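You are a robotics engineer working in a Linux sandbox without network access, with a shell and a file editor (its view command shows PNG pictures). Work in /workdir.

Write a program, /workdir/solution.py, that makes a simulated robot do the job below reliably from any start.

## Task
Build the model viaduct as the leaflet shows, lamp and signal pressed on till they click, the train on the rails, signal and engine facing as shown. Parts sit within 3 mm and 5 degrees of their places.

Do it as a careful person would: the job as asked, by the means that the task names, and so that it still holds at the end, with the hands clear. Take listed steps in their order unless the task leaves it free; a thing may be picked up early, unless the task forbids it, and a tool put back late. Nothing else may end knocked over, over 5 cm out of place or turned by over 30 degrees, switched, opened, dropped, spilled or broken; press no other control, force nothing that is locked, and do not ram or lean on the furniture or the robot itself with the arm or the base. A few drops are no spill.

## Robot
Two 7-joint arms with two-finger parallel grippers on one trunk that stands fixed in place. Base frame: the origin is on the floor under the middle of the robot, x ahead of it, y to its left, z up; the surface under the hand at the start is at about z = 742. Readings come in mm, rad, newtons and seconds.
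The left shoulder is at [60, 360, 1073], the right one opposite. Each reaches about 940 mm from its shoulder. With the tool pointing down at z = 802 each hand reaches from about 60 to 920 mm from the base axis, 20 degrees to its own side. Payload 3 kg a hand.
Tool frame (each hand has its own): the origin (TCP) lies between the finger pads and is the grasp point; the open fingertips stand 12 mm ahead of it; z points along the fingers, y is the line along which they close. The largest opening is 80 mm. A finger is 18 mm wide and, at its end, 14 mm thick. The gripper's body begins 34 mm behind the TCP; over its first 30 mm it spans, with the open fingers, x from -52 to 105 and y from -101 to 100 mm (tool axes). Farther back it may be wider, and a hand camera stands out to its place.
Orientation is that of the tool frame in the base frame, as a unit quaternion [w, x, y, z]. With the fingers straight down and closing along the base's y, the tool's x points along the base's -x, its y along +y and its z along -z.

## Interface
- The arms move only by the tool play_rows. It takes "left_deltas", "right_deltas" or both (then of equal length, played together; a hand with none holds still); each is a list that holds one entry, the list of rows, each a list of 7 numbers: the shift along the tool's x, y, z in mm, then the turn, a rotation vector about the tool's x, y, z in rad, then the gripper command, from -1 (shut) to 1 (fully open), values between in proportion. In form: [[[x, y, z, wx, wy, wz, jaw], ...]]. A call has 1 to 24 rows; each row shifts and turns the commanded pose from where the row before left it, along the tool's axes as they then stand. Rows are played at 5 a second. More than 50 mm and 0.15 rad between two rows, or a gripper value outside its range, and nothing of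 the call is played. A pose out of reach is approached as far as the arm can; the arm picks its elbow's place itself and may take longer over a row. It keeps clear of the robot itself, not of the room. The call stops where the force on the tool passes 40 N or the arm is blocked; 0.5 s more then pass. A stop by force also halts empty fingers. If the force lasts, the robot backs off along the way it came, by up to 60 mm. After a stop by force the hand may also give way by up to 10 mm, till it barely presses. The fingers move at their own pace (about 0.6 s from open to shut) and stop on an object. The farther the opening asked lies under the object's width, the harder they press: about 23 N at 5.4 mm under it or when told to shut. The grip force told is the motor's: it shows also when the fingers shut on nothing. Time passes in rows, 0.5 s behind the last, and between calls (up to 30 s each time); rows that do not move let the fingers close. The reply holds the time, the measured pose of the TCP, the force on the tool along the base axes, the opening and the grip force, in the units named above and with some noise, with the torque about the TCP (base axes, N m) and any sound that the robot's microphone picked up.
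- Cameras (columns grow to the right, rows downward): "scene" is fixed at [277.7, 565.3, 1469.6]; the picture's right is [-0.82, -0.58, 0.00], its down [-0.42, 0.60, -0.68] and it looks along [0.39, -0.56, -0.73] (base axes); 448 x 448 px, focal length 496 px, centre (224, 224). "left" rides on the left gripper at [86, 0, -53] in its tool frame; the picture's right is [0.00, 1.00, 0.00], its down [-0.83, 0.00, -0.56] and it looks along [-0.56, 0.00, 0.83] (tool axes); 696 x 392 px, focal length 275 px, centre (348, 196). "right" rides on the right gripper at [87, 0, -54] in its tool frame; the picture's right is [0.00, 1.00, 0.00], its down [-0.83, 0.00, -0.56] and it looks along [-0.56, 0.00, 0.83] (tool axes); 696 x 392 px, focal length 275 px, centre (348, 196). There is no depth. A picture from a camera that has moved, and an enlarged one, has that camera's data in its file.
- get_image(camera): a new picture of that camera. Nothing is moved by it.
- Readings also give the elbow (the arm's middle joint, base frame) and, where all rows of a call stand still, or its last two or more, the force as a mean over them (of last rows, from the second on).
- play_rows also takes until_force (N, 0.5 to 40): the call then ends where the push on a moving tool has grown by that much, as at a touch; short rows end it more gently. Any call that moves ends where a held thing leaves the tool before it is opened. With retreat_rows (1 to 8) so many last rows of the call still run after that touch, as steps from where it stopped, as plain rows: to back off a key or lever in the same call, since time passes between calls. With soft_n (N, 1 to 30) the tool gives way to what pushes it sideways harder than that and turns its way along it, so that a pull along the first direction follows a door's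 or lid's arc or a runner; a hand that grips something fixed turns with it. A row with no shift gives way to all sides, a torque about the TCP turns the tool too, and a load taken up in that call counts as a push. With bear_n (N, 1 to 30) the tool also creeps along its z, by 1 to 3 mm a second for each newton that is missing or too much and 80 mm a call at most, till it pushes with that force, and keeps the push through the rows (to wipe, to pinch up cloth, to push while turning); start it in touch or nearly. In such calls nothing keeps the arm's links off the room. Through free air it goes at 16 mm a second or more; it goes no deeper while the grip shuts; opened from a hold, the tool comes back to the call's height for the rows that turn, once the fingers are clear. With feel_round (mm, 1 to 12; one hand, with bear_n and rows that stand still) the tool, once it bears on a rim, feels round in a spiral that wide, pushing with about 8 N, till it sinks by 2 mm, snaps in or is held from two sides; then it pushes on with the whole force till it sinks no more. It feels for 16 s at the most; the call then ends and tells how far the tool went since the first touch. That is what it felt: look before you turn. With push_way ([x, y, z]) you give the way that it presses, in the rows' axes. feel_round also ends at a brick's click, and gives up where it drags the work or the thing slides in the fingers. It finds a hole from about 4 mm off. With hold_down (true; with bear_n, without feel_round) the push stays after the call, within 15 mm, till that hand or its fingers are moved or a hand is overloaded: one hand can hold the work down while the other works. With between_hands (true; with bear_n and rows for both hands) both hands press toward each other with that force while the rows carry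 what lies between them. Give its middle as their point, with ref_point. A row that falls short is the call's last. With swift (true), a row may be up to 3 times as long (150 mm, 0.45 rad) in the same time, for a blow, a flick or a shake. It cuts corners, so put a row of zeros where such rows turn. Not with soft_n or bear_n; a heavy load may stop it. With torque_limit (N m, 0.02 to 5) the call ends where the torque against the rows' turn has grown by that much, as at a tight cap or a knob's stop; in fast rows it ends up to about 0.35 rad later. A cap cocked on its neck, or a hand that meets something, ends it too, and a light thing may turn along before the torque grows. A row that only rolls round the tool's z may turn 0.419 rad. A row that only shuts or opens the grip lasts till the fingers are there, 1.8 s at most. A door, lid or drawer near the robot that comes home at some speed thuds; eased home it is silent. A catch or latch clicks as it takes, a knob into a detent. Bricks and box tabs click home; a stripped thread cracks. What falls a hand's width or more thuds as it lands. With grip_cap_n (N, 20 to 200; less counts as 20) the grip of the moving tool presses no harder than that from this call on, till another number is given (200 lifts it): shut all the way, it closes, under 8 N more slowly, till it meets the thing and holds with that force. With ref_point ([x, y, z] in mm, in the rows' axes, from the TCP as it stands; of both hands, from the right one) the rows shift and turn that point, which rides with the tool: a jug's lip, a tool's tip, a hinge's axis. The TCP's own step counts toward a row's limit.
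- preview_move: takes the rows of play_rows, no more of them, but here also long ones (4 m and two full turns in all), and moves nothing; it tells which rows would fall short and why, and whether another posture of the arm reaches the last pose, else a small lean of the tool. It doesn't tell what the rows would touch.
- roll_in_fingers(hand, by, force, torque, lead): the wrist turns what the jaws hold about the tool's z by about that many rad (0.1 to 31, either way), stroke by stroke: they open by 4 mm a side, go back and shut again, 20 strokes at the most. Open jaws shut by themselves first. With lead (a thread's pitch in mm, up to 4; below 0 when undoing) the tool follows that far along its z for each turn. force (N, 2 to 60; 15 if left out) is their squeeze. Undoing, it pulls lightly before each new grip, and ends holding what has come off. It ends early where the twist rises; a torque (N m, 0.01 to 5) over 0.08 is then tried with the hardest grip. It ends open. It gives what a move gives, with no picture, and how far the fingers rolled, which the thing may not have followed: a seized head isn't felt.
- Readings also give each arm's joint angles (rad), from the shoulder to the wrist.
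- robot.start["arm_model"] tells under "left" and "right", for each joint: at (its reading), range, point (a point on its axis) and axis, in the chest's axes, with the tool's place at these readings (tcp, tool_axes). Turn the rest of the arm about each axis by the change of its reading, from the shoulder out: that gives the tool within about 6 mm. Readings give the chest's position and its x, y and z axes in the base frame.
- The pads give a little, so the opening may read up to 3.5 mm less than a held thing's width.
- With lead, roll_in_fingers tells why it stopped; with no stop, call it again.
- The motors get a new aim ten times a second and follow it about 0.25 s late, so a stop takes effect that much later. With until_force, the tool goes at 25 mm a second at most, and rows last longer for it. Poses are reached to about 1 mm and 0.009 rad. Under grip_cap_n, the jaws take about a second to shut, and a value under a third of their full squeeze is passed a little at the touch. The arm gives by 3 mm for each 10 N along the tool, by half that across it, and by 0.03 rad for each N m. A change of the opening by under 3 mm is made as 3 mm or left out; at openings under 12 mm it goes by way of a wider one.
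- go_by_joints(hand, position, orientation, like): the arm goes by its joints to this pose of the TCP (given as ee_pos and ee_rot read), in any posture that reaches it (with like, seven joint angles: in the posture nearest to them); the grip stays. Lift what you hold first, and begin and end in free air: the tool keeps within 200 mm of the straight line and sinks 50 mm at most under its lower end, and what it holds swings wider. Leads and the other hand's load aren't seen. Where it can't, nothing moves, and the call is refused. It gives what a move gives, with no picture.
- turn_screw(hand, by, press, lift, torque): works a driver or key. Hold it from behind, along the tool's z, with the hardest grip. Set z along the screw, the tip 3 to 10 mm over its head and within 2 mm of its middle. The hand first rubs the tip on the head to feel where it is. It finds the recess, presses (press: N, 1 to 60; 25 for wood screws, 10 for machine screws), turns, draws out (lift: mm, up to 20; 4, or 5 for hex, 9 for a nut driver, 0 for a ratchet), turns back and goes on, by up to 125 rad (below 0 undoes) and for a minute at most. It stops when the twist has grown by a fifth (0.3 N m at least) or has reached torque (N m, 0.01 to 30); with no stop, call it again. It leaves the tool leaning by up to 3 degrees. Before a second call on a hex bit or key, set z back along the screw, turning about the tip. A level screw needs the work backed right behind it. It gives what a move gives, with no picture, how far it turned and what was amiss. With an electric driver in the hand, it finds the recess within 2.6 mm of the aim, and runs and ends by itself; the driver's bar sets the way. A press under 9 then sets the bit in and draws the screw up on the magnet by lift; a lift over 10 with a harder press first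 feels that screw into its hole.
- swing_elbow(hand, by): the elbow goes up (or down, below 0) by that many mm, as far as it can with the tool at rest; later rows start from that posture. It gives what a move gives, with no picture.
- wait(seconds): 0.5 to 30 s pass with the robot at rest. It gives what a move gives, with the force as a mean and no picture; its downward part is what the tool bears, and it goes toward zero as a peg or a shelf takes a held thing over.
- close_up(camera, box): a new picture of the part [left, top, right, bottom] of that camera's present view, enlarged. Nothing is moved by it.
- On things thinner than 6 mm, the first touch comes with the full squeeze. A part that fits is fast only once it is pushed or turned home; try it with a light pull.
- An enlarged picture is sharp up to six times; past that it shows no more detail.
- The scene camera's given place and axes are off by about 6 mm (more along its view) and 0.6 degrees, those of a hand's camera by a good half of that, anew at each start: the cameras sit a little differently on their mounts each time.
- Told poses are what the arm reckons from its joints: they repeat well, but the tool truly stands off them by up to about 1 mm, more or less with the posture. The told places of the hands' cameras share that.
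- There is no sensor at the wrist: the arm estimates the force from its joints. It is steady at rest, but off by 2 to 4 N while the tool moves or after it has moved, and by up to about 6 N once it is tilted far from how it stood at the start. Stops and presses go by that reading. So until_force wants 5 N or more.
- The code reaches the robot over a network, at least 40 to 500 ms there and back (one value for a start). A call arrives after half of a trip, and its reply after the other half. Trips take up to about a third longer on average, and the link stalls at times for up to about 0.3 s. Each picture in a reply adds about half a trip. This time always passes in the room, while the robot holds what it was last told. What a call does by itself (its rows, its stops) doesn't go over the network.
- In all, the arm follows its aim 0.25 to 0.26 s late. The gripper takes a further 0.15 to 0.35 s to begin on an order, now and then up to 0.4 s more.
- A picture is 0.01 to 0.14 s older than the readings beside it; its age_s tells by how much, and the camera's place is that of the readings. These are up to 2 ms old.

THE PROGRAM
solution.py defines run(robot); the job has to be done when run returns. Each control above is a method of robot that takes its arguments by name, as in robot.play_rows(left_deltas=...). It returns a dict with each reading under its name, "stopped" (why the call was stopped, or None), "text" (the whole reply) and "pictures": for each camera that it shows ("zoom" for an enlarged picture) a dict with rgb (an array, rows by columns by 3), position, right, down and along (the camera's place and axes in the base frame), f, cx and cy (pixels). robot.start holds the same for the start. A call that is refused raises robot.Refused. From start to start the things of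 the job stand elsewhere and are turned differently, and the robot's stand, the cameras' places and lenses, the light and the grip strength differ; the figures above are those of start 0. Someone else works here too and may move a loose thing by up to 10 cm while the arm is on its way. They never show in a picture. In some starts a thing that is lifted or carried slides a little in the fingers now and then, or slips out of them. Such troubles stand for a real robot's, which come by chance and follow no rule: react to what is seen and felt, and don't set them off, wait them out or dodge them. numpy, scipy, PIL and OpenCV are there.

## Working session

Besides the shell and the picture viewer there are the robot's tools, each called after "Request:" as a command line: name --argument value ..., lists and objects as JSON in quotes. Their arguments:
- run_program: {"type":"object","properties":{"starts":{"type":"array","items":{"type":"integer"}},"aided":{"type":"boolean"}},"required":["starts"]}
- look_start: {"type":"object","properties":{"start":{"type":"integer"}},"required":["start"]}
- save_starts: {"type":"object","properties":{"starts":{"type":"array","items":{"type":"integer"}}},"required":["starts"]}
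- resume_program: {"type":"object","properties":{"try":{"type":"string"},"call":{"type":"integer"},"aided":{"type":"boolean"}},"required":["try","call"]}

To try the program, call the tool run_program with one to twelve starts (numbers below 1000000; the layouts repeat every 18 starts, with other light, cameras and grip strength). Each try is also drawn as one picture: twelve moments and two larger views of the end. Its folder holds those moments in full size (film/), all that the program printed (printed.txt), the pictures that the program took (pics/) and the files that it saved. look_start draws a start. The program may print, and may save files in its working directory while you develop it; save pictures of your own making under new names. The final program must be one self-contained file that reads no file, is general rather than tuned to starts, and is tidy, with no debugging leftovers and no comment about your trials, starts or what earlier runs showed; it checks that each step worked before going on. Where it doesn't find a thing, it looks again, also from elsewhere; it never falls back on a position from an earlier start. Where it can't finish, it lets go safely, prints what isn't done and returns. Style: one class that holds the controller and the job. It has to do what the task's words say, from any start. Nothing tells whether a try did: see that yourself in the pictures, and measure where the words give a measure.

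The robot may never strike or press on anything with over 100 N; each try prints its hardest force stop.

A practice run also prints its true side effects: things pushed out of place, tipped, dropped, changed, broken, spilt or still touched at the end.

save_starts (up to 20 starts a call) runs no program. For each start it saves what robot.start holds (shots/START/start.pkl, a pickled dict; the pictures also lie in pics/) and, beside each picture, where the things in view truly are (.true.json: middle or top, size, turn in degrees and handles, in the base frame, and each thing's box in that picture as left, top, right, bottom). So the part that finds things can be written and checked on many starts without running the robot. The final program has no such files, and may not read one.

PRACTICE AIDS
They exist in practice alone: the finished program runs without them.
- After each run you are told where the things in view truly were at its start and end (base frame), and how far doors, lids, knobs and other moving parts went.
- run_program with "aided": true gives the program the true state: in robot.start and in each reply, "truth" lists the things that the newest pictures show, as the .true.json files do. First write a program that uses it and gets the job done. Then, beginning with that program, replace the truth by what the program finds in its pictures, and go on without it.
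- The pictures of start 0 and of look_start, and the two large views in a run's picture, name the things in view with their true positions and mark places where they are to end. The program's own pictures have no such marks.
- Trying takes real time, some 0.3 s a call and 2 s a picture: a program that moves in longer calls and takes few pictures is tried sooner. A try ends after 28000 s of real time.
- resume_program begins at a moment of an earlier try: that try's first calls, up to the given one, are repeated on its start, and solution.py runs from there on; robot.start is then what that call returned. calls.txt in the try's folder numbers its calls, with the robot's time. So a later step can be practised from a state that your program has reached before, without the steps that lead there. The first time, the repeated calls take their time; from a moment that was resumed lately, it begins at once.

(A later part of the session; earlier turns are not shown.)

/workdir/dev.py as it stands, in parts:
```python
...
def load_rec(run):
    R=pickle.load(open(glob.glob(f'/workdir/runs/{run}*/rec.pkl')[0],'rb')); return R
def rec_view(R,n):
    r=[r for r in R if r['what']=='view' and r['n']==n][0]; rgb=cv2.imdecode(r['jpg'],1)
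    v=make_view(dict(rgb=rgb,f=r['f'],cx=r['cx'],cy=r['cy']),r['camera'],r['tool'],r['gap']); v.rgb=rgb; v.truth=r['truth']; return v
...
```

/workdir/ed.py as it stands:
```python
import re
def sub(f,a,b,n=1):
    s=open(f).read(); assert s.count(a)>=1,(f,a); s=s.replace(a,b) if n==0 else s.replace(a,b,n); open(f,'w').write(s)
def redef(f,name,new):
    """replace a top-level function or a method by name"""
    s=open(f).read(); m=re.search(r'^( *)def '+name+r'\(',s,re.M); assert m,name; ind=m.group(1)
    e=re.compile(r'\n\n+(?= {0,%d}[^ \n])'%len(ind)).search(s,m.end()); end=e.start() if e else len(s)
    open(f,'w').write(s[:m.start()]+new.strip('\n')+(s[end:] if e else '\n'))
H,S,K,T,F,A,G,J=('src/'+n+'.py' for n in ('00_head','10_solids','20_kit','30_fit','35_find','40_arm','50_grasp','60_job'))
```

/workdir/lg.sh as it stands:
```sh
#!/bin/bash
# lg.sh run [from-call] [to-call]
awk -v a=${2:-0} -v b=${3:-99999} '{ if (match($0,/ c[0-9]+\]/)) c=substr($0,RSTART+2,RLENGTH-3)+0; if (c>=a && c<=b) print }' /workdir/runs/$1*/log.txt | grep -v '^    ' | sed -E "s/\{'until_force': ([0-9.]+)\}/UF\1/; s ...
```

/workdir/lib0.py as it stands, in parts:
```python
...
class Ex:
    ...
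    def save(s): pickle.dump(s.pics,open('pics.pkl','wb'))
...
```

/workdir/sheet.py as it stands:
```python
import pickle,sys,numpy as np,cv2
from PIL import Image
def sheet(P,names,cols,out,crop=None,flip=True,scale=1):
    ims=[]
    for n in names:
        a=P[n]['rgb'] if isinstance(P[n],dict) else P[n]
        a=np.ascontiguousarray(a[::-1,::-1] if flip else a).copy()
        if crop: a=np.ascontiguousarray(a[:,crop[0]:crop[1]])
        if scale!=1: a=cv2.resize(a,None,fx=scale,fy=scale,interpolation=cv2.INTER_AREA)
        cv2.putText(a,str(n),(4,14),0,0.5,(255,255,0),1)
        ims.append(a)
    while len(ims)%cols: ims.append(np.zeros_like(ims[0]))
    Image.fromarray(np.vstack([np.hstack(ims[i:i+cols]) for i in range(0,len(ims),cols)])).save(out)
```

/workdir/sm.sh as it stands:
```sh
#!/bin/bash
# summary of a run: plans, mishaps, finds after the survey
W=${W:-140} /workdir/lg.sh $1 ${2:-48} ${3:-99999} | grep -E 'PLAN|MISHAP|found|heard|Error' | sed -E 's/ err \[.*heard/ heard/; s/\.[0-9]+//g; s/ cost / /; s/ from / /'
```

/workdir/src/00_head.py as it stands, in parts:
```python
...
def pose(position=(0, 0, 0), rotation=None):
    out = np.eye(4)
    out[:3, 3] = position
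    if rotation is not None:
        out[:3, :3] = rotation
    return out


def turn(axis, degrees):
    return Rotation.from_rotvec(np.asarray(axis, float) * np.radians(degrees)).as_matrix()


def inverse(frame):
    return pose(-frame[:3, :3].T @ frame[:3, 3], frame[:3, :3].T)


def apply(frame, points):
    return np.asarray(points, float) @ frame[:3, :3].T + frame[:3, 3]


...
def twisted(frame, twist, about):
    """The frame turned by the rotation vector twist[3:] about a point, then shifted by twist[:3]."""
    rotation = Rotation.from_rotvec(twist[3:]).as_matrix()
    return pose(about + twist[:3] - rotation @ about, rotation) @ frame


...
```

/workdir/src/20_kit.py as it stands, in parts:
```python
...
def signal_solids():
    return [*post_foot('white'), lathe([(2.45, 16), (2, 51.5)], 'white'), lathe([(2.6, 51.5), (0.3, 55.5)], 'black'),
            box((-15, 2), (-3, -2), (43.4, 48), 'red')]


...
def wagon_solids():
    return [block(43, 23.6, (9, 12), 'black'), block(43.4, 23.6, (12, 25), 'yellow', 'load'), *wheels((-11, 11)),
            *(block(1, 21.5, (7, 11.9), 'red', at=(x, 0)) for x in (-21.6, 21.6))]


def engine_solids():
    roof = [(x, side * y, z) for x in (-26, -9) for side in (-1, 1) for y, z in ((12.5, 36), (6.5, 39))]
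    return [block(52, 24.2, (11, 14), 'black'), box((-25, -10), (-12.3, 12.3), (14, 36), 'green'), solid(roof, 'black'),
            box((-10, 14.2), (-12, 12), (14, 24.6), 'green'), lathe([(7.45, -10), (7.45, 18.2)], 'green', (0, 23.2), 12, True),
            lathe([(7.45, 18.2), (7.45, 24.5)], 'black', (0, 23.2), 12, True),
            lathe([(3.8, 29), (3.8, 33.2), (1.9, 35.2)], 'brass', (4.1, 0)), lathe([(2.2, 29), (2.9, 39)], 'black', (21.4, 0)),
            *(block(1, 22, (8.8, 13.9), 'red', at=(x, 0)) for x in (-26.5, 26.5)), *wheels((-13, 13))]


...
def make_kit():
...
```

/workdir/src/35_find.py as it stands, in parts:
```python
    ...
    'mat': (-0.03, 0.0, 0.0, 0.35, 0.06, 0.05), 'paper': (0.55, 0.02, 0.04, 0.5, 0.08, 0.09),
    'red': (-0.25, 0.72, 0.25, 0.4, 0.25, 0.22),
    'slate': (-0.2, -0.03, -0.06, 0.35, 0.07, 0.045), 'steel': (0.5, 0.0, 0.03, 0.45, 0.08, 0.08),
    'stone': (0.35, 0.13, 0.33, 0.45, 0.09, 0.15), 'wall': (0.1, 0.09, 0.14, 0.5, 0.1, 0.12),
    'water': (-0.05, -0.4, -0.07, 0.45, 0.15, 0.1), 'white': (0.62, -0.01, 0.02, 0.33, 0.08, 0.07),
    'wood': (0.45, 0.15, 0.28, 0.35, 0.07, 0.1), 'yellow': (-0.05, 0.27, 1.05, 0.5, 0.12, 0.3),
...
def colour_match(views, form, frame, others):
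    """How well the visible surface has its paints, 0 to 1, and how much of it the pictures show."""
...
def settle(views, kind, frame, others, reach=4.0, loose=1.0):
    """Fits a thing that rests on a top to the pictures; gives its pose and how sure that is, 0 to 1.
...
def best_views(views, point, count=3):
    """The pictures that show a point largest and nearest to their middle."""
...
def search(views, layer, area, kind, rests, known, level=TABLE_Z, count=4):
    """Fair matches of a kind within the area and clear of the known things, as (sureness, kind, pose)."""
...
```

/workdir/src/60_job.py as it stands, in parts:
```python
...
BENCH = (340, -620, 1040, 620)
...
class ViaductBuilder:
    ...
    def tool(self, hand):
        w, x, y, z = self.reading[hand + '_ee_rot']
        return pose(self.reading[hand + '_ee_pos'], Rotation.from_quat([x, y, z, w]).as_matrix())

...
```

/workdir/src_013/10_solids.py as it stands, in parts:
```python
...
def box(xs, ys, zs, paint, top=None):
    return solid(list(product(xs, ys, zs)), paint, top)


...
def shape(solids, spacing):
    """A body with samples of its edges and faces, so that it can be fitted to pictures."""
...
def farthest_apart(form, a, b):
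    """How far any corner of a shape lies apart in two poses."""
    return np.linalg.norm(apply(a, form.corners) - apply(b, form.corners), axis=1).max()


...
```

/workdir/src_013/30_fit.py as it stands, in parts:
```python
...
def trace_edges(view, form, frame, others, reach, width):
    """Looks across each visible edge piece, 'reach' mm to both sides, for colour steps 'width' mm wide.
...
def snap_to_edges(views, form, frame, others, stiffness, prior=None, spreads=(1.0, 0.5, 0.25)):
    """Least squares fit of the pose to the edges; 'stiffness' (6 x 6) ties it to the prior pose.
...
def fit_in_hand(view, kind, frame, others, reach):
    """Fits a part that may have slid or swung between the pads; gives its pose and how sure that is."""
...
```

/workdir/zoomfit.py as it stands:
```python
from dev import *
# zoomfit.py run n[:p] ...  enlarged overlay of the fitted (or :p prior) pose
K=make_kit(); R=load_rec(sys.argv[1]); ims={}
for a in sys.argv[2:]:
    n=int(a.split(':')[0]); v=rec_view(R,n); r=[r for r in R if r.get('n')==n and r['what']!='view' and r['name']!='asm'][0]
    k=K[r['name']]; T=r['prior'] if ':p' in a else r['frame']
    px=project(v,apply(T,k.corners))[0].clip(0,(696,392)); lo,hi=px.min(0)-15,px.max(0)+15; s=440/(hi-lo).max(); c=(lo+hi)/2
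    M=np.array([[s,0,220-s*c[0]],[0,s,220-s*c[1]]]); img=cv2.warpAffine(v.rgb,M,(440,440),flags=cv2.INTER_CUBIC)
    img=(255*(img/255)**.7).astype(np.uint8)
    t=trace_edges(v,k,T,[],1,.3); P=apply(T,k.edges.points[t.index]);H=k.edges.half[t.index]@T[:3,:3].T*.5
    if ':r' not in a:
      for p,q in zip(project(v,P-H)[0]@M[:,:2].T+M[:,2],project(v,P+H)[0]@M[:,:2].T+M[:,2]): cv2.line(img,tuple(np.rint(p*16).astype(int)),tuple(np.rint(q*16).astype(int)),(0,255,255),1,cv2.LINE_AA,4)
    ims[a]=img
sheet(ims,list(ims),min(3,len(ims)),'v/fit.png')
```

```bash
cd /workdir && W=150 ./sm.sh 015_start3 | head -34; echo; W=150 ./sm.sh 015_start6 | head -30; W=200 ./lg.sh 015_start4 330 337
```

```text
[c66] PLAN abutment left 0 w 13 lean 15 15 <608,271,742 yaw-107 tilt0> to slot
[c82] PLAN pier left 0 w 44 lean 0 0 <607,199,742 yaw97 tilt0> to slot
[c99] PLAN pier left 0 w 44 lean 1 0 <681,210,742 yaw139 tilt0> to slot
[c115] PLAN hut right 3 w 30 lean 15 15 <513,94,742 yaw-21 tilt0> to slot
[c132] MISHAP there is no clear way for the hand
[c142] found hut 0 <403,-16,750 yaw-179 tilt89>
[c142] PLAN hut left 45 w 30 lean 1 2 <403,-16,750 yaw-179 tilt89> to <404,15,750 yaw180 tilt87>
[c157] PLAN hut left 45 w 30 lean 2 2 <403,15,750 yaw-179 tilt87> to <404,15,750 yaw180 tilt87>
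[c169] PLAN hut left 45 w 30 lean 2 2 <404,15,750 yaw-179 tilt87> to <404,15,750 yaw180 tilt87>
[c181] PLAN hut left 45 w 30 lean 3 2 <404,14,750 yaw-179 tilt87> to <404,15,750 yaw180 tilt87>
[c193] PLAN hut left 45 w 30 lean 2 2 <404,15,750 yaw-179 tilt87> to <404,15,750 yaw180 tilt87>
[c205] PLAN hut left 45 w 30 lean 2 2 <404,15,749 yaw179 tilt88> to <404,15,750 yaw180 tilt87>
[c217] PLAN hut left 45 w 30 lean 2 2 <404,15,750 yaw-179 tilt87> to <404,15,750 yaw180 tilt87>
[c229] PLAN hut left 45 w 30 lean 3 2 <404,15,750 yaw-179 tilt87> to <404,15,750 yaw180 tilt87>
[c241] PLAN hut left 45 w 30 lean 2 2 <404,15,750 yaw-179 tilt87> to <404,15,750 yaw180 tilt87>
[c253] PLAN hut left 45 w 30 lean 2 2 <404,15,750 yaw-179 tilt87> to <404,15,750 yaw180 tilt87>
[c265] PLAN hut left 45 w 30 lean 2 2 <404,16,750 yaw-179 tilt87> to <404,15,750 yaw180 tilt87>
[c277] PLAN hut left 45 w 30 lean 2 2 <404,15,750 yaw-180 tilt87> to <404,15,750 yaw180 tilt87>
[c289] PLAN hut left 45 w 30 lean 2 2 <403,15,750 yaw180 tilt87> to <404,15,750 yaw180 tilt87>
[c301] PLAN hut left 45 w 30 lean 2 2 <404,15,750 yaw180 tilt87> to <404,15,750 yaw180 tilt87>
[c313] PLAN hut left 45 w 30 lean 2 2 <404,14,750 yaw179 tilt87> to <404,15,750 yaw180 tilt87>
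[c325] PLAN hut left 45 w 30 lean 2 2 <404,15,750 yaw179 tilt88> to <404,15,750 yaw180 tilt87>
[c337] PLAN hut left 45 w 30 lean 2 2 <404,14,750 yaw179 tilt87> to <404,15,750 yaw180 tilt87>
[c349] PLAN hut left 45 w 30 lean 2 2 <404,15,750 yaw179 tilt87> to <404,15,750 yaw180 tilt87>
[c361] PLAN hut left 45 w 30 lean 2 2 <404,15,750 yaw-179 tilt87> to <404,15,750 yaw180 tilt87>
[c373] PLAN hut left 45 w 30 lean 2 2 <404,14,750 yaw179 tilt87> to <404,15,750 yaw180 tilt87>
[c385] PLAN hut left 45 w 30 lean 2 2 <404,15,749 yaw179 tilt87> to <404,15,750 yaw180 tilt87>
[c397] PLAN hut left 45 w 30 lean 2 2 <404,15,750 yaw179 tilt87> to <404,15,750 yaw180 tilt87>
[c409] PLAN hut left 45 w 30 lean 2 2 <403,15,750 yaw179 tilt87> to <404,15,750 yaw180 tilt87>
[c421] PLAN hut left 45 w 30 lean 2 2 <404,15,750 yaw179 tilt87> to <404,15,750 yaw180 tilt87>
[c433] PLAN hut left 45 w 30 lean 2 2 <404,15,750 yaw179 tilt87> to <404,15,750 yaw180 tilt87>
[c445] PLAN hut left 45 w 30 lean 2 2 <404,15,750 yaw179 tilt87> to <404,15,750 yaw180 tilt87>
[c457] PLAN hut left 45 w 30 lean 2 2 <404,15,750 yaw179 tilt88> to <404,15,750 yaw180 tilt87>
[c469] PLAN hut left 45 w 30 lean 2 2 <404,15,750 yaw-180 tilt87> to <404,15,750 yaw180 tilt87>

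[c65] PLAN abutment left 3 w 13 lean 30 30 <776,295,743 yaw-141 tilt0> to slot
[c74] MISHAP the abutment slipped out of the fingers
[c83] found pier 0 <703,269,755 yaw169 tilt87>
[c112] found abutment 0 <768,288,772 yaw-11 tilt87>
[c112] MISHAP the pier is nowhere to be seen
[c123] found hut 0 <524,261,742 yaw152 tilt1>
[c123] found abutment 0 <762,289,756 yaw28 tilt87>
[c152] MISHAP the pier is nowhere to be seen
[c191] found pier 0 <869,315,801 yaw-90 tilt179>
[c191] PLAN abutment left 18 w 35 lean 2 2 <763,289,756 yaw1 tilt87> to <357,-180,753 yaw180 tilt87>
[c195] MISHAP the abutment is not where it was
[c203] found pier 0 <703,268,755 yaw-168 tilt87>
[c330] loose v85 lamp 0.82 <382.7,-96.6,748.4 yaw67.1 tilt93.6> d [ 0.9 -0.7 -0.2] [ 2. -1.1 -0.6]
[c331] play r 4 UF10 t=770 [ 378.5 -132.3 791.9] err [-0.2 1.3 -0.5] 0.50 F [-1.0, 0.7, 1.1] gap 17.20 
[c332] play r 10 UF7 t=774 [ 379.6 -132.8 756.6] err [ 0.3 0.8 -0.8] 0.58 F [-1.8, 0.9, 0.9] gap 17.20 
[c333] play r 1 t=775 [ 379.2 -132.6 757.4] err [-0.1 1. 0. ] 0.59 F [-2.4, 1.6, 3.6] gap 3.60 
[c334] play r 5 t=777 [ 379.2 -132.7 781.9] err [-0.1 0.5 -0.5] 0.61 F [0.8, -0.1, 0.1] gap 3.50 
[c335] play r 24 t=783 [ 379.5 -133.8 1006.9] err [ 0.3 -0.8 -0. ] 0.50 F [0.1, -0.4, 0.9] gap 3.50 
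[c336] play r 3 t=785 [ 379.2 -133.5 1029.3] err [-0. -0.5 -0.7] 0.50 F [-1.2, -0.7, 0.1] gap 3.50 
[c337] MISHAP it found no way there; nothing moved
```

```bash
cd /workdir && W=200 ./lg.sh 015_start3 115 137 | grep -v -E 'site|review'; echo;  W=200 ./lg.sh 015_start6 65 75; W=200 ./lg.sh 015_start4 318 329 | grep -v -E 'site|review'
```

```text
[c115] built v36 pier 0.86 <682.3,-62.1,752.3 yaw107.3 tilt0.7> d [ 0.1 -0.7 -0. ] [-0.8 -0.3 0.1]
[c115] state
[c115] PLAN hut right cost 3.95 w 30 lean 15 15 from <513.3,94.3,742.8 yaw-21.9 tilt0.4> to slot
[c116] play r 1 t=243 [ 379.9 -480.3 1059.7] err [-0.2 -0.1 -0.1] 0.26 F [0.7, 0.1, -1.2] gap 38.80 
[c117] play l 18 t=248 [ 380.2 480. 1057.8] err [ 0.2 0. -2.2] 0.58 F [1.6, -1.6, -1.3] gap 53.50 
[c118] play r 20 t=252 [512.6 92.4 815.3] err [ 0. -0.6 -0.4] 0.12 F [0.1, 0.7, -1.5] gap 38.80 
[c119] loose v37 hut 0.91 <513.2,94.5,743.2 yaw-22.5 tilt0.5> d [-0.1 0.1 0.4] [ 0.7 -0.4 -0.6]
[c120] play r 4 UF10 t=254 [512.9 92.9 801.1] err [ 0.5 -0.1 -0. ] 0.09 F [1.8, -1.9, 1.2] gap 38.80 
[c121] play r 10 UF7 t=257 [512.8 92.8 766.3] err [ 0.3 -0.1 0.2] 0.09 F [1.2, -0.8, -0.4] gap 38.80 
[c122] play r 1 t=258 [512.8 92.8 766.3] err [ 0.3 -0.1 0.2] 0.09 F [1.3, -0.8, -0.4] gap 29.70 
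[c123] play r 5 t=260 [512.9 92.8 791.3] err [ 0.3 -0.1 0.1] 0.09 F [0.5, -0.8, -0.1] gap 29.70 
[c124] play r 17 t=264 [624. -27.4 804.8] err [ 0.3 -0.6 -0. ] 0.13 F [-1.8, 0.1, -1.7] gap 29.70 
[c125] load v38 hut 0.71 <625.5,-26.1,781.5 yaw-72.6 tilt2.1> d [-0.7 0.2 -0.2] [ 0.7 -2.1 0.1]
[c126] play r 12 t=267 [609.2 26.2 797.6] err [ 0.5 -0.1 -0.9] 0.19 F [-0.9, 0.1, -0.2] gap 29.70 
[c127] play r 5 UF10 t=269 [609. 26.7 786.6] err [0.2 0.5 0.1] 0.19 F [-1.4, -0.3, -0.6] gap 29.70 
[c128] load v39 hut 0.50 <595.0,22.5,760.7 yaw-72.8 tilt59.3> d [ -1.5 -0.5 -10. ] [-17.7 56.8 -0. ]
[c128] miss 22.49
[c129] play r 5 t=272 [608.9 26.1 806.4] err [ 0.1 -0.1 -0.1] 0.19 F [-0.4, 0.3, -0.6] gap 29.70 
[c130] play r 24 t=277 [ 609. 26.2 1028.3] err [0.2 0.1 2.1] 0.19 F [-0.3, 1.0, -0.4] gap 29.70 
[c131] play r 1 t=278 [ 609.1 26.2 1030. ] err [0.3 0.1 0. ] 0.19 F [0.7, 0.0, -1.4] gap 29.70 
[c132] straighten right None
[c132] MISHAP there is no clear way for the hand
[c133] play r 14 t=285 [403.7 9.7 810.5] err [-0.7 0.5 -0.3] 0.11 F [-1.8, 0.0, 0.8] gap 29.70 
[c134] play r 21 UF6 t=288 [402.9 9. 778.8] err [-1.4 -0.3 -0. ] 0.25 F [-1.4, 0.2, -0.6] gap 29.70 STOP14
[c135] play r 1 t=289 [402.9 9.1 778.8] err [-1.4 -0.2 -0. ] 0.25 F [-1.4, 0.2, -0.4] gap 39.50 
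[c136] play r 7 t=291 [402.7 9. 823.9] err [-1. -0.2 0.1] 0.25 F [-0.8, 0.0, 0.0] gap 39.50 
[c136] state
[c137] play r 14 t=295 [ 342.1 -1.2 1005.7] err [ 1.3 -0.6 0.1] 0.21 F [0.1, -0.7, -0.3] gap 39.50 

[c65] site v23 asm 0.93 <706.4,-86.6,742.7 yaw-86.2 tilt0.2> d [0. 0. 0.] [-0. 0. -0.]
[c65] built v23 abutment 0.82 <699.4,20.6,753.1 yaw93.6 tilt0.2> d [0.3 0.2 0.7] [ 0.3 0.2 -0.2]
[c65] state
[c65] PLAN abutment left cost 3.69 w 13 lean 30 30 from <776.6,295.4,743.0 yaw-141.8 tilt0.4> to slot
[c66] play l 24 t=184 [732.7 154.2 879.5] err [-0.4 0. -1.3] 0.27 F [0.5, -0.2, 0.7] gap 22.10 
[c67] play l 24 t=190 [766.9 286. 879.8] err [-0.9 -0.1 -1. ] 0.31 F [0.4, -0.6, 0.8] gap 22.10 
[c68] play l 2 t=191 [769.4 293.8 881. ] err [-0.5 -0. 0.2] 0.44 F [0.9, 0.7, 1.3] gap 22.10 
[c69] loose v24 abutment 0.66 <776.4,295.1,742.7 yaw-141.5 tilt0.2> d [ 0. 0. -0.2] [-0.4 0.2 0.2]
[c70] play l 4 UF10 t=193 [769.4 294.2 865.5] err [-0.9 -0.1 -0.1] 0.20 F [-0.1, 0.4, 1.4] gap 22.10 
[c71] play l 9 UF7 t=196 [770.6 294.2 830.4] err [ 0.3 -0. -0.2] 0.20 F [1.0, 0.9, 1.2] gap 22.10 
[c72] play l 1 t=197 [770.5 294.1 830.4] err [ 0.2 -0.1 -0.2] 0.29 F [-0.2, -0.1, 0.9] gap 13.10 
[c73] play l 5 t=199 [770.6 293.9 856. ] err [ 0.2 -0.3 0.5] 0.29 F [1.0, 1.9, -1.1] gap 13.10 
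[c74] play l 24 t=201 [769.9 294.6 909.6] err [-0.6 0.5 0. ] 0.29 F [0.6, -0.3, 0.0] gap 0.00 STOP4: the held thing left the tool; the comman 
[c74] MISHAP the abutment slipped out of the fingers
[c75] play l 1 t=202 [770.3 294.6 909. ] err [ 0.1 0.3 -0.6] 0.29 F [-0.3, 0.0, 0.3] gap 9.90 
[c318] load v81 parapet 0.79 <607.8,74.2,880.4 yaw-87.2 tilt0.9> d [ 0.7 0.5 -0.8] [1.1 0.2 0. ]
[c319] play r 6 t=741 [662.9 56.7 899.4] err [ 1.1 -0.7 -0.1] 0.65 F [-0.5, -0.6, 1.5] gap 7.20 
[c320] play r 5 UF10 t=744 [662.3 56.9 887.8] err [ 0.5 -0.6 0.3] 0.57 F [-0.5, 0.2, 0.7] gap 7.20 
[c321] load v82 parapet 0.82 <661.7,75.4,865.1 yaw-87.7 tilt0.2> d [ 0.1 -0.3 1.5] [ 0.2 0. -0.1]
[c321] miss 2.89
[c322] play r 2 UF10 t=746 [661.5 57.5 886.6] err [-0.2 -0.3 0.4] 0.33 F [0.0, 0.3, 0.5] gap 7.20 
[c323] load v83 parapet 0.84 <660.8,75.6,863.1 yaw-87.4 tilt0.6> d [ 0. 0. -0.5] [-0.3 0.1 -0. ]
[c323] miss 1.44
[c324] play r 1 UF10 t=749 [663. 57.3 884.6] err [ 0.4 -0.4 0. ] 0.63 F [-0.6, -0.3, 1.3] gap 7.20 
[c325] play r 11 UF7 t=752 [662.9 57. 875.4] err [ 0.3 -0.7 2.8] 0.61 F [0.0, -1.1, 4.6] gap 7.20 
[c326] play r 1 t=754 [662.7 56.9 875.6] err [ 0.1 -0.8 3. ] 0.61 F [-0.4, -1.5, 1.4] gap 17.20 
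[c327] play r 7 t=757 [662.9 57.2 918.7] err [ 0.1 -0.2 -1. ] 0.64 F [-1.3, -0.5, 1.1] gap 17.20 
[c328] built v84 parapet 0.97 <662.5,74.0,851.0 yaw-87.0 tilt0.7> d [-0.1 -1.8 -0.8] [ 1. -0.2 -0. ]
[c328] state
[c328] PLAN lamp right cost 18.77 w 4.60 lean 31 60 from <381.5,-95.9,747.7 yaw77.8 tilt91.5> to <429.0,0.0,740.0 yaw0.0 tilt0.0>
[c329] play r 14 t=768 [ 377.8 -131. 805.5] err [-0.9 1.6 -2.6] 0.36 F [-0.6, 0.3, 1.2] gap 17.20 
```

```bash
cd /workdir && ls runs/015_start6/pics | tail -32 | tr '\n' ' '; python - <<'E'
from PIL import Image
import glob
fs=sorted(glob.glob('runs/015_start6/pics/*.png')); print(len(fs))
fs=[f for f in fs if 'zoom' in f]
im=Image.new('RGB',(1392,392))
for i,f in enumerate(fs[25:27]): im.paste(Image.open(f),(696*i,0)); print(f)
im.save('v/fit.png')
E
```

```text
232_zoom.json 232_zoom.png 235_zoom.json 235_zoom.png 238_zoom.json 238_zoom.png 240_zoom.json 240_zoom.png 244_zoom.json 244_zoom.png 246_zoom.json 246_zoom.png 248_zoom.json 248_zoom.png 251_zoom.json 251_zoom.png 253_zoom.json 253_zoom.png 255_zoom.json 255_zoom.png 258_zoom.json 258_zoom.png 261_zoom.json 261_zoom.png 263_zoom.json 263_zoom.png 266_zoom.json 266_zoom.png 268_zoom.json 268_zoom.png 270_zoom.json 270_zoom.png 89
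runs/015_start6/pics/101_zoom.png
runs/015_start6/pics/105_zoom.png
```

View /workdir/v/fit.png

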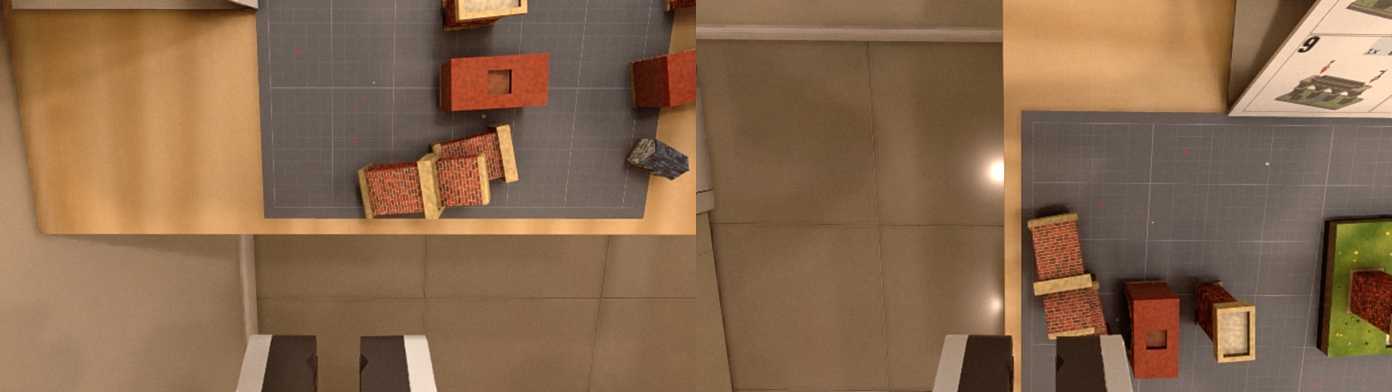

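```bash
cd /workdir && export OMP_NUM_THREADS=1 OPENBLAS_NUM_THREADS=1; python zoomfit.py 015_start3 38 39 39:p
```

```text
(no output)
```

View /workdir/v/fit.png

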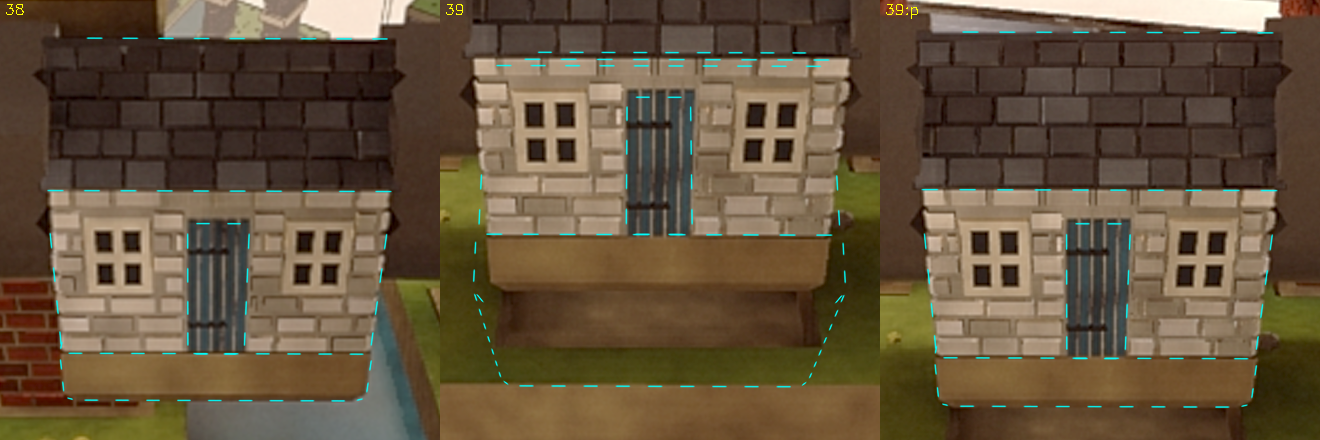

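```bash
cd /workdir && export OMP_NUM_THREADS=1 OPENBLAS_NUM_THREADS=1; python - <<'E'
from ed import *
sub(K,"box((-15, 2), (-3, -2), (43.4, 48), 'red')]","*(box(xs, (-3.2, -2), (43.6, 48.2), paint) for xs, paint in (((-15, -12), 'scarlet'), ((-12, -9.6), 'white'), ((-9.6, 2.6), 'scarlet')))]")
sub(K,"(7, 11.9), 'red'","(7, 11.9), 'scarlet'"); sub(K,"(8.8, 13.9), 'red'","(8.8, 13.9), 'scarlet'")
sub(F,"    'red': (-0.25, 0.72, 0.25, 0.4, 0.25, 0.22),\n","    'red': (-0.25, 0.72, 0.25, 0.4, 0.25, 0.22), 'scarlet': (-0.1, 0.95, 0.12, 0.45, 0.35, 0.15),\n")
sub(F,"'white': (0.62, -0.01, 0.02, 0.33, 0.08, 0.07)","'white': (0.55, 0.04, 0.11, 0.36, 0.08, 0.09)")
E
cat > mkset.py <<'E'
from dev import *
K=make_kit(); out=[]; rng=np.random.default_rng(0)
for run in sys.argv[2:]:
    R=load_rec(run); seen={}
    for r in R:
        if r['what'] not in('loose','load','built') or r['sure']<.15: continue
        if r['name']!='signal' and r['sure']<.38: continue
        seen[r['name'],r['what']]=seen.get((r['name'],r['what']),0)+1
        if seen[r['name'],r['what']]>(3 if r['name'] in('hut','abutment','pier','arch','parapet') else 6): continue
        v=rec_view(R,r['n']); k=K[r['name']]; T=r['frame']
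        if farthest_apart(k,T,r['prior'])>8 and r['what']=='load': T=r['prior']
        if r['what']=='load':
            T=fit_in_hand(v,k,T,[],2.5)[0]; off=inverse(v.tool)@T
            fal=[fit_in_hand(v,k,v.tool@pose(sl*Z,turn(Y,sw))@off,[],7)[0] for sl,sw in ((0,30),(0,-30),(9,60),(9,-60),(0,15),(9,-15))]
        else:
            T=settle([v],k,T,[],loose=3)[0]; c=apply(T,k.centre)
            fal=[settle([v],k,twisted(T,np.r_[rng.normal(size=2)*14,0,0,0,rng.normal()*.5],c),[],loose=3)[0] for _ in range(5)]
        def far(F): return min(farthest_apart(k,F,T@t) for t in k.symmetry)>5 and not (k.name=='lamp' and np.linalg.norm(F[:3,3]-T[:3,3])<3 and F[:3,2]@T[:3,2]>.99)
        out.append((run,r['n'],r['what'],r['name'],T,[F for F in fal if far(F)]))
pickle.dump(out,open(sys.argv[1],'wb')); print(len(out))
E
(python mkset.py v/set1.pkl 015_start2 015_start3 013_start0 &  python mkset.py v/set2.pkl 015_start4 015_start5 013_start3 013_start2; wait)
```

```text
96
139
```

```bash
cd /workdir && export OMP_NUM_THREADS=1 OPENBLAS_NUM_THREADS=1; cat > t_score.py <<'E'
from dev import *
import collections
K=make_kit(); S=pickle.load(open('v/set1.pkl','rb'))+pickle.load(open('v/set2.pkl','rb')); rows=[]; last=None
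def measures(v,k,T):
    sup=snap_to_edges([v],k,T,[],np.eye(6)*1e9,spreads=(.4,))[1]
    t=trace_edges(v,k,T,[],3,.35)
    if t is None: return None
    s=t.strength; near=np.abs(t.offsets)<max(.45,1.1*t.step); at=s[:,near].max(1); w=t.weight/t.weight.sum()
    rank=(s[:,~near]<at[:,None]).mean(1)
    ratio=at/(at+s[:,~near].mean(1)+.02)
    c=colour_match([v],k,T,[])[0]
    return sup,c,w@(rank>.85),w@ratio,w@(at**2/(at**2+(1.5*s[:,~near].mean(1)+.03)**2)),w@(at**4/(at**4+(1.5*s[:,~near].mean(1)+.03)**4))
for run,n,what,name,T,fal in S:
    if run!=last: R=load_rec(run); last=run
    v=rec_view(R,n)
    for good,F in [(1,T)]+[(0,F) for F in fal]:
        m=measures(v,K[name],F)
        if m: rows.append((name,what,good,run,n,*m))
pickle.dump(rows,open('v/rows.pkl','wb'))
E
python t_score.py; cat > t_score2.py <<'E'
import pickle,numpy as np
np.set_printoptions(precision=2,suppress=True,linewidth=170)
rows=pickle.load(open('v/rows.pkl','rb')); M=np.array([r[5:] for r in rows]); g=np.array([r[2] for r in rows])==1; nm=np.array([r[0] for r in rows])
C={'sup':M[:,0],'col':M[:,1],'rank':M[:,2],'ratio':M[:,3],'r2':M[:,4],'r4':M[:,5],'sup*col':M[:,0]*M[:,1],'rank*col':M[:,2]*M[:,1],'rank*col.5':M[:,2]*M[:,1]**.5,'r4*col':M[:,5]*M[:,1],'r4*col.5':M[:,5]*M[:,1]**.5,'r4*col.3':M[:,5]*M[:,1]**.3}
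for k,x in C.items():
    th=np.linspace(0,1,101); e=[(x[g]<t).mean()+(x[~g]>=t).mean() for t in th]
    print(f'{k:11}',np.percentile(x[g],[0,2,10,50]),np.percentile(x[~g],[50,90,98,100]),'best',th[np.argmin(e)].round(2),round(min(e),3))
x=C['r4*col.5']
for n in sorted(set(nm)): print(n,(g&(nm==n)).sum(),np.percentile(x[g&(nm==n)],[0,50]),np.percentile(x[~g&(nm==n)],[50,90,100]),'col',np.percentile(M[g&(nm==n),1],[0,50]))
E
python t_score2.py
```

```text
sup         [0.62 0.81 0.88 0.96] [0.49 0.77 0.89 0.96] best 0.84 0.071
col         [0.29 0.44 0.63 0.86] [0.5  0.82 0.93 1.02] best 0.7 0.377
rank        [0.61 0.71 0.79 0.93] [0.43 0.71 0.9  1.  ] best 0.75 0.111
ratio       [0.59 0.68 0.73 0.79] [0.5  0.68 0.79 0.94] best 0.69 0.121
r2          [0.55 0.66 0.74 0.84] [0.38 0.66 0.82 0.98] best 0.67 0.112
r4          [0.57 0.73 0.8  0.91] [0.35 0.68 0.88 1.  ] best 0.71 0.095
sup*col     [0.28 0.42 0.6  0.81] [0.23 0.52 0.67 0.94] best 0.58 0.154
rank*col    [0.24 0.42 0.56 0.76] [0.2  0.45 0.64 0.9 ] best 0.44 0.143
rank*col.5  [0.45 0.54 0.69 0.84] [0.29 0.55 0.73 0.9 ] best 0.57 0.112
r4*col      [0.24 0.4  0.56 0.77] [0.17 0.47 0.65 0.89] best 0.54 0.147
r4*col.5    [0.44 0.52 0.7  0.82] [0.24 0.54 0.73 0.9 ] best 0.61 0.114
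r4*col.3    [0.5  0.59 0.74 0.86] [0.28 0.59 0.78 0.92] best 0.69 0.106
abutment 41 [0.64 0.8 ] [0.27 0.55 0.72] col [0.58 0.86]
arch 27 [0.46 0.86] [0.23 0.43 0.69] col [0.59 0.88]
deck 22 [0.75 0.86] [0.22 0.29 0.52] col [0.78 0.96]
engine 6 [0.71 0.79] [0.15 0.47 0.54] col [0.73 0.91]
hut 20 [0.44 0.79] [0.3  0.68 0.75] col [0.29 0.74]
lamp 29 [0.62 0.81] [0.21 0.62 0.83] col [0.43 0.71]
parapet 24 [0.74 0.93] [0.22 0.72 0.89] col [0.86 1.01]
pier 35 [0.55 0.8 ] [0.25 0.47 0.81] col [0.55 0.81]
signal 15 [0.75 0.93] [0.19 0.45 0.9 ] col [0.62 0.97]
track 14 [0.7  0.77] [0.34 0.52 0.7 ] col [0.75 0.92]
wagon 2 [0.79 0.83] [0.26 0.76 0.78] col [0.71 0.76]
```

```bash
cd /workdir && export OMP_NUM_THREADS=1 OPENBLAS_NUM_THREADS=1; cat > mkset2.py <<'E'
from dev import *
K=make_kit(); rows=[]
for run in sys.argv[2:]:
    R=load_rec(run); W=[r for r in R if r['what']=='world'][0]; n=R.index(W)
    vs=[rec_view(R,r['n']) for r in R[:n] if r['what']=='view'][1:]
    above=[v for v in vs if abs(v.f/vs[-1].f-1)<.01]; layer=cache(partial(plan_layer,above,BENCH))
    allk=[(K['base'],W['base'])]+[(K[a],T) for a,T in W['parts'] if T is not None]
    for name,k in K.items():
        if name=='base': continue
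        own=[T for a,T in allk if a is k]
        cands=[(1,settle(best_views(vs,apply(T,k.centre)),k,T,[b for b in allk if b[1] is not T])[0],[b for b in allk if b[1] is not T]) for T in own]
        for level in (742,758): cands+=[(0,T,allk) for _,_,T in search(vs,layer,BENCH,k,k.rests,allk,level,3)]
        for good,T,oth in cands:
            near=best_views(vs,apply(T,k.centre)); sup=snap_to_edges(near,k,T,oth,np.eye(6)*1e9,spreads=(.4,))[1]; c,sh=colour_match(near,k,T,oth)
            rows.append((name,good,run,T,sup,c,sh))
pickle.dump(rows,open(sys.argv[1],'wb'))
E
(timeout 560 python mkset2.py v/s1.pkl 015_start2 015_start3 &  timeout 560 python mkset2.py v/s2.pkl 015_start4 015_start5; wait); cat > t_score3.py <<'E'
import pickle,numpy as np
np.set_printoptions(precision=2,suppress=True,linewidth=170)
def rep(M,g):
    for a,b in ((1,0),(0,1),(1,1),(2,1),(3,1),(2,.5),(3,.5),(1,.5)):
        x=M[:,0]**a*M[:,1]**b*(np.minimum(1,.4+M[:,2]) if M.shape[1]==3 else 1); th=np.linspace(0,1,101); e=[(x[g]<t).mean()+(x[~g]>=t).mean() for t in th]
        print(a,b,np.percentile(x[g],[0,2,10,50]),np.percentile(x[~g],[50,90,98,100]),'best',th[np.argmin(e)].round(2),round(min(e),3))
rows=pickle.load(open('v/rows.pkl','rb')); rep(np.array([r[5:] for r in rows]),np.array([r[2] for r in rows])==1)
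rows=pickle.load(open('v/s1.pkl','rb'))+pickle.load(open('v/s2.pkl','rb')); M=np.array([r[4:] for r in rows]); g=np.array([r[1] for r in rows])==1; print(); rep(M,g)
x=M[:,0]**2*M[:,1]**.5*np.minimum(1,.4+M[:,2])
for i in np.argsort(-x*~g)[:10]: print('F',rows[i][0],rows[i][2],rows[i][3][:3,3].round(),M[i])
for i in np.argsort(x+~g)[:8]: print('T',rows[i][0],rows[i][2],rows[i][3][:3,3].round(),M[i])
E
python t_score3.py
```

```text
1 0 [0.62 0.81 0.88 0.96] [0.49 0.77 0.89 0.96] best 0.84 0.071
0 1 [0.29 0.44 0.63 0.86] [0.5  0.82 0.93 1.02] best 0.7 0.377
1 1 [0.28 0.42 0.6  0.81] [0.23 0.52 0.67 0.94] best 0.58 0.154
2 1 [0.26 0.32 0.57 0.77] [0.11 0.37 0.57 0.89] best 0.51 0.11
3 1 [0.16 0.28 0.52 0.73] [0.06 0.27 0.51 0.84] best 0.41 0.088
2 0.5 [0.31 0.5  0.69 0.84] [0.16 0.44 0.67 0.89] best 0.62 0.085
3 0.5 [0.19 0.42 0.63 0.79] [0.08 0.33 0.59 0.84] best 0.41 0.068
1 0.5 [0.51 0.56 0.76 0.88] [0.33 0.61 0.76 0.94] best 0.71 0.111

1 0 [0.65 0.72 0.78 0.88] [0.32 0.52 0.69 0.88] best 0.7 0.032
0 1 [0.58 0.59 0.68 0.83] [0.55 0.99 1.   1.01] best 0.67 0.417
1 1 [0.44 0.48 0.54 0.74] [0.18 0.42 0.57 0.77] best 0.46 0.075
2 1 [0.32 0.34 0.44 0.64] [0.06 0.2  0.38 0.64] best 0.32 0.043
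3 1 [0.22 0.24 0.35 0.56] [0.02 0.1  0.26 0.53] best 0.21 0.043
2 0.5 [0.37 0.42 0.52 0.7 ] [0.08 0.22 0.42 0.66] best 0.37 0.039
3 0.5 [0.24 0.31 0.41 0.6 ] [0.03 0.12 0.29 0.54] best 0.3 0.034
1 0.5 [0.57 0.59 0.66 0.8 ] [0.25 0.45 0.62 0.8 ] best 0.56 0.045
F track 015_start2 [ 599. -319.  757.] [0.82 0.94 1.  ]
F track 015_start4 [ 469. -163.  756.] [0.8 0.9 1. ]
F track 015_start4 [ 464. -155.  771.] [0.88 0.56 1.  ]
F track 015_start2 [ 597. -319.  769.] [0.77 0.9  1.  ]
F track 015_start2 [ 594. -314.  770.] [0.85 0.56 1.  ]
F track 015_start2 [ 579. -322.  753.] [0.75 0.85 1.  ]
F track 015_start2 [ 577. -332.  770.] [0.72 0.86 1.  ]
F track 015_start4 [478. 351. 770.] [0.7  0.83 0.96]
F track 015_start3 [478. 106. 770.] [0.69 0.82 1.  ]
F track 015_start4 [478. 247. 769.] [0.67 0.85 0.98]
T engine 015_start2 [ 849. -194.  742.] [0.65 0.8  1.  ]
T wagon 015_start4 [ 688. -262.  744.] [0.73 0.6  1.  ]
T wagon 015_start3 [ 760. -372.  742.] [0.74 0.67 1.  ]
T engine 015_start5 [ 721. -209.  742.] [0.72 0.74 1.  ]
T wagon 015_start2 [ 781. -250.  743.] [0.74 0.71 1.  ]
T wagon 015_start5 [ 707. -272.  744.] [0.81 0.58 1.  ]
T arch 015_start2 [562. 118. 741.] [0.78 0.71 1.  ]
T lamp 015_start2 [ 831. -317.  751.] [0.78 0.77 1.  ]
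```

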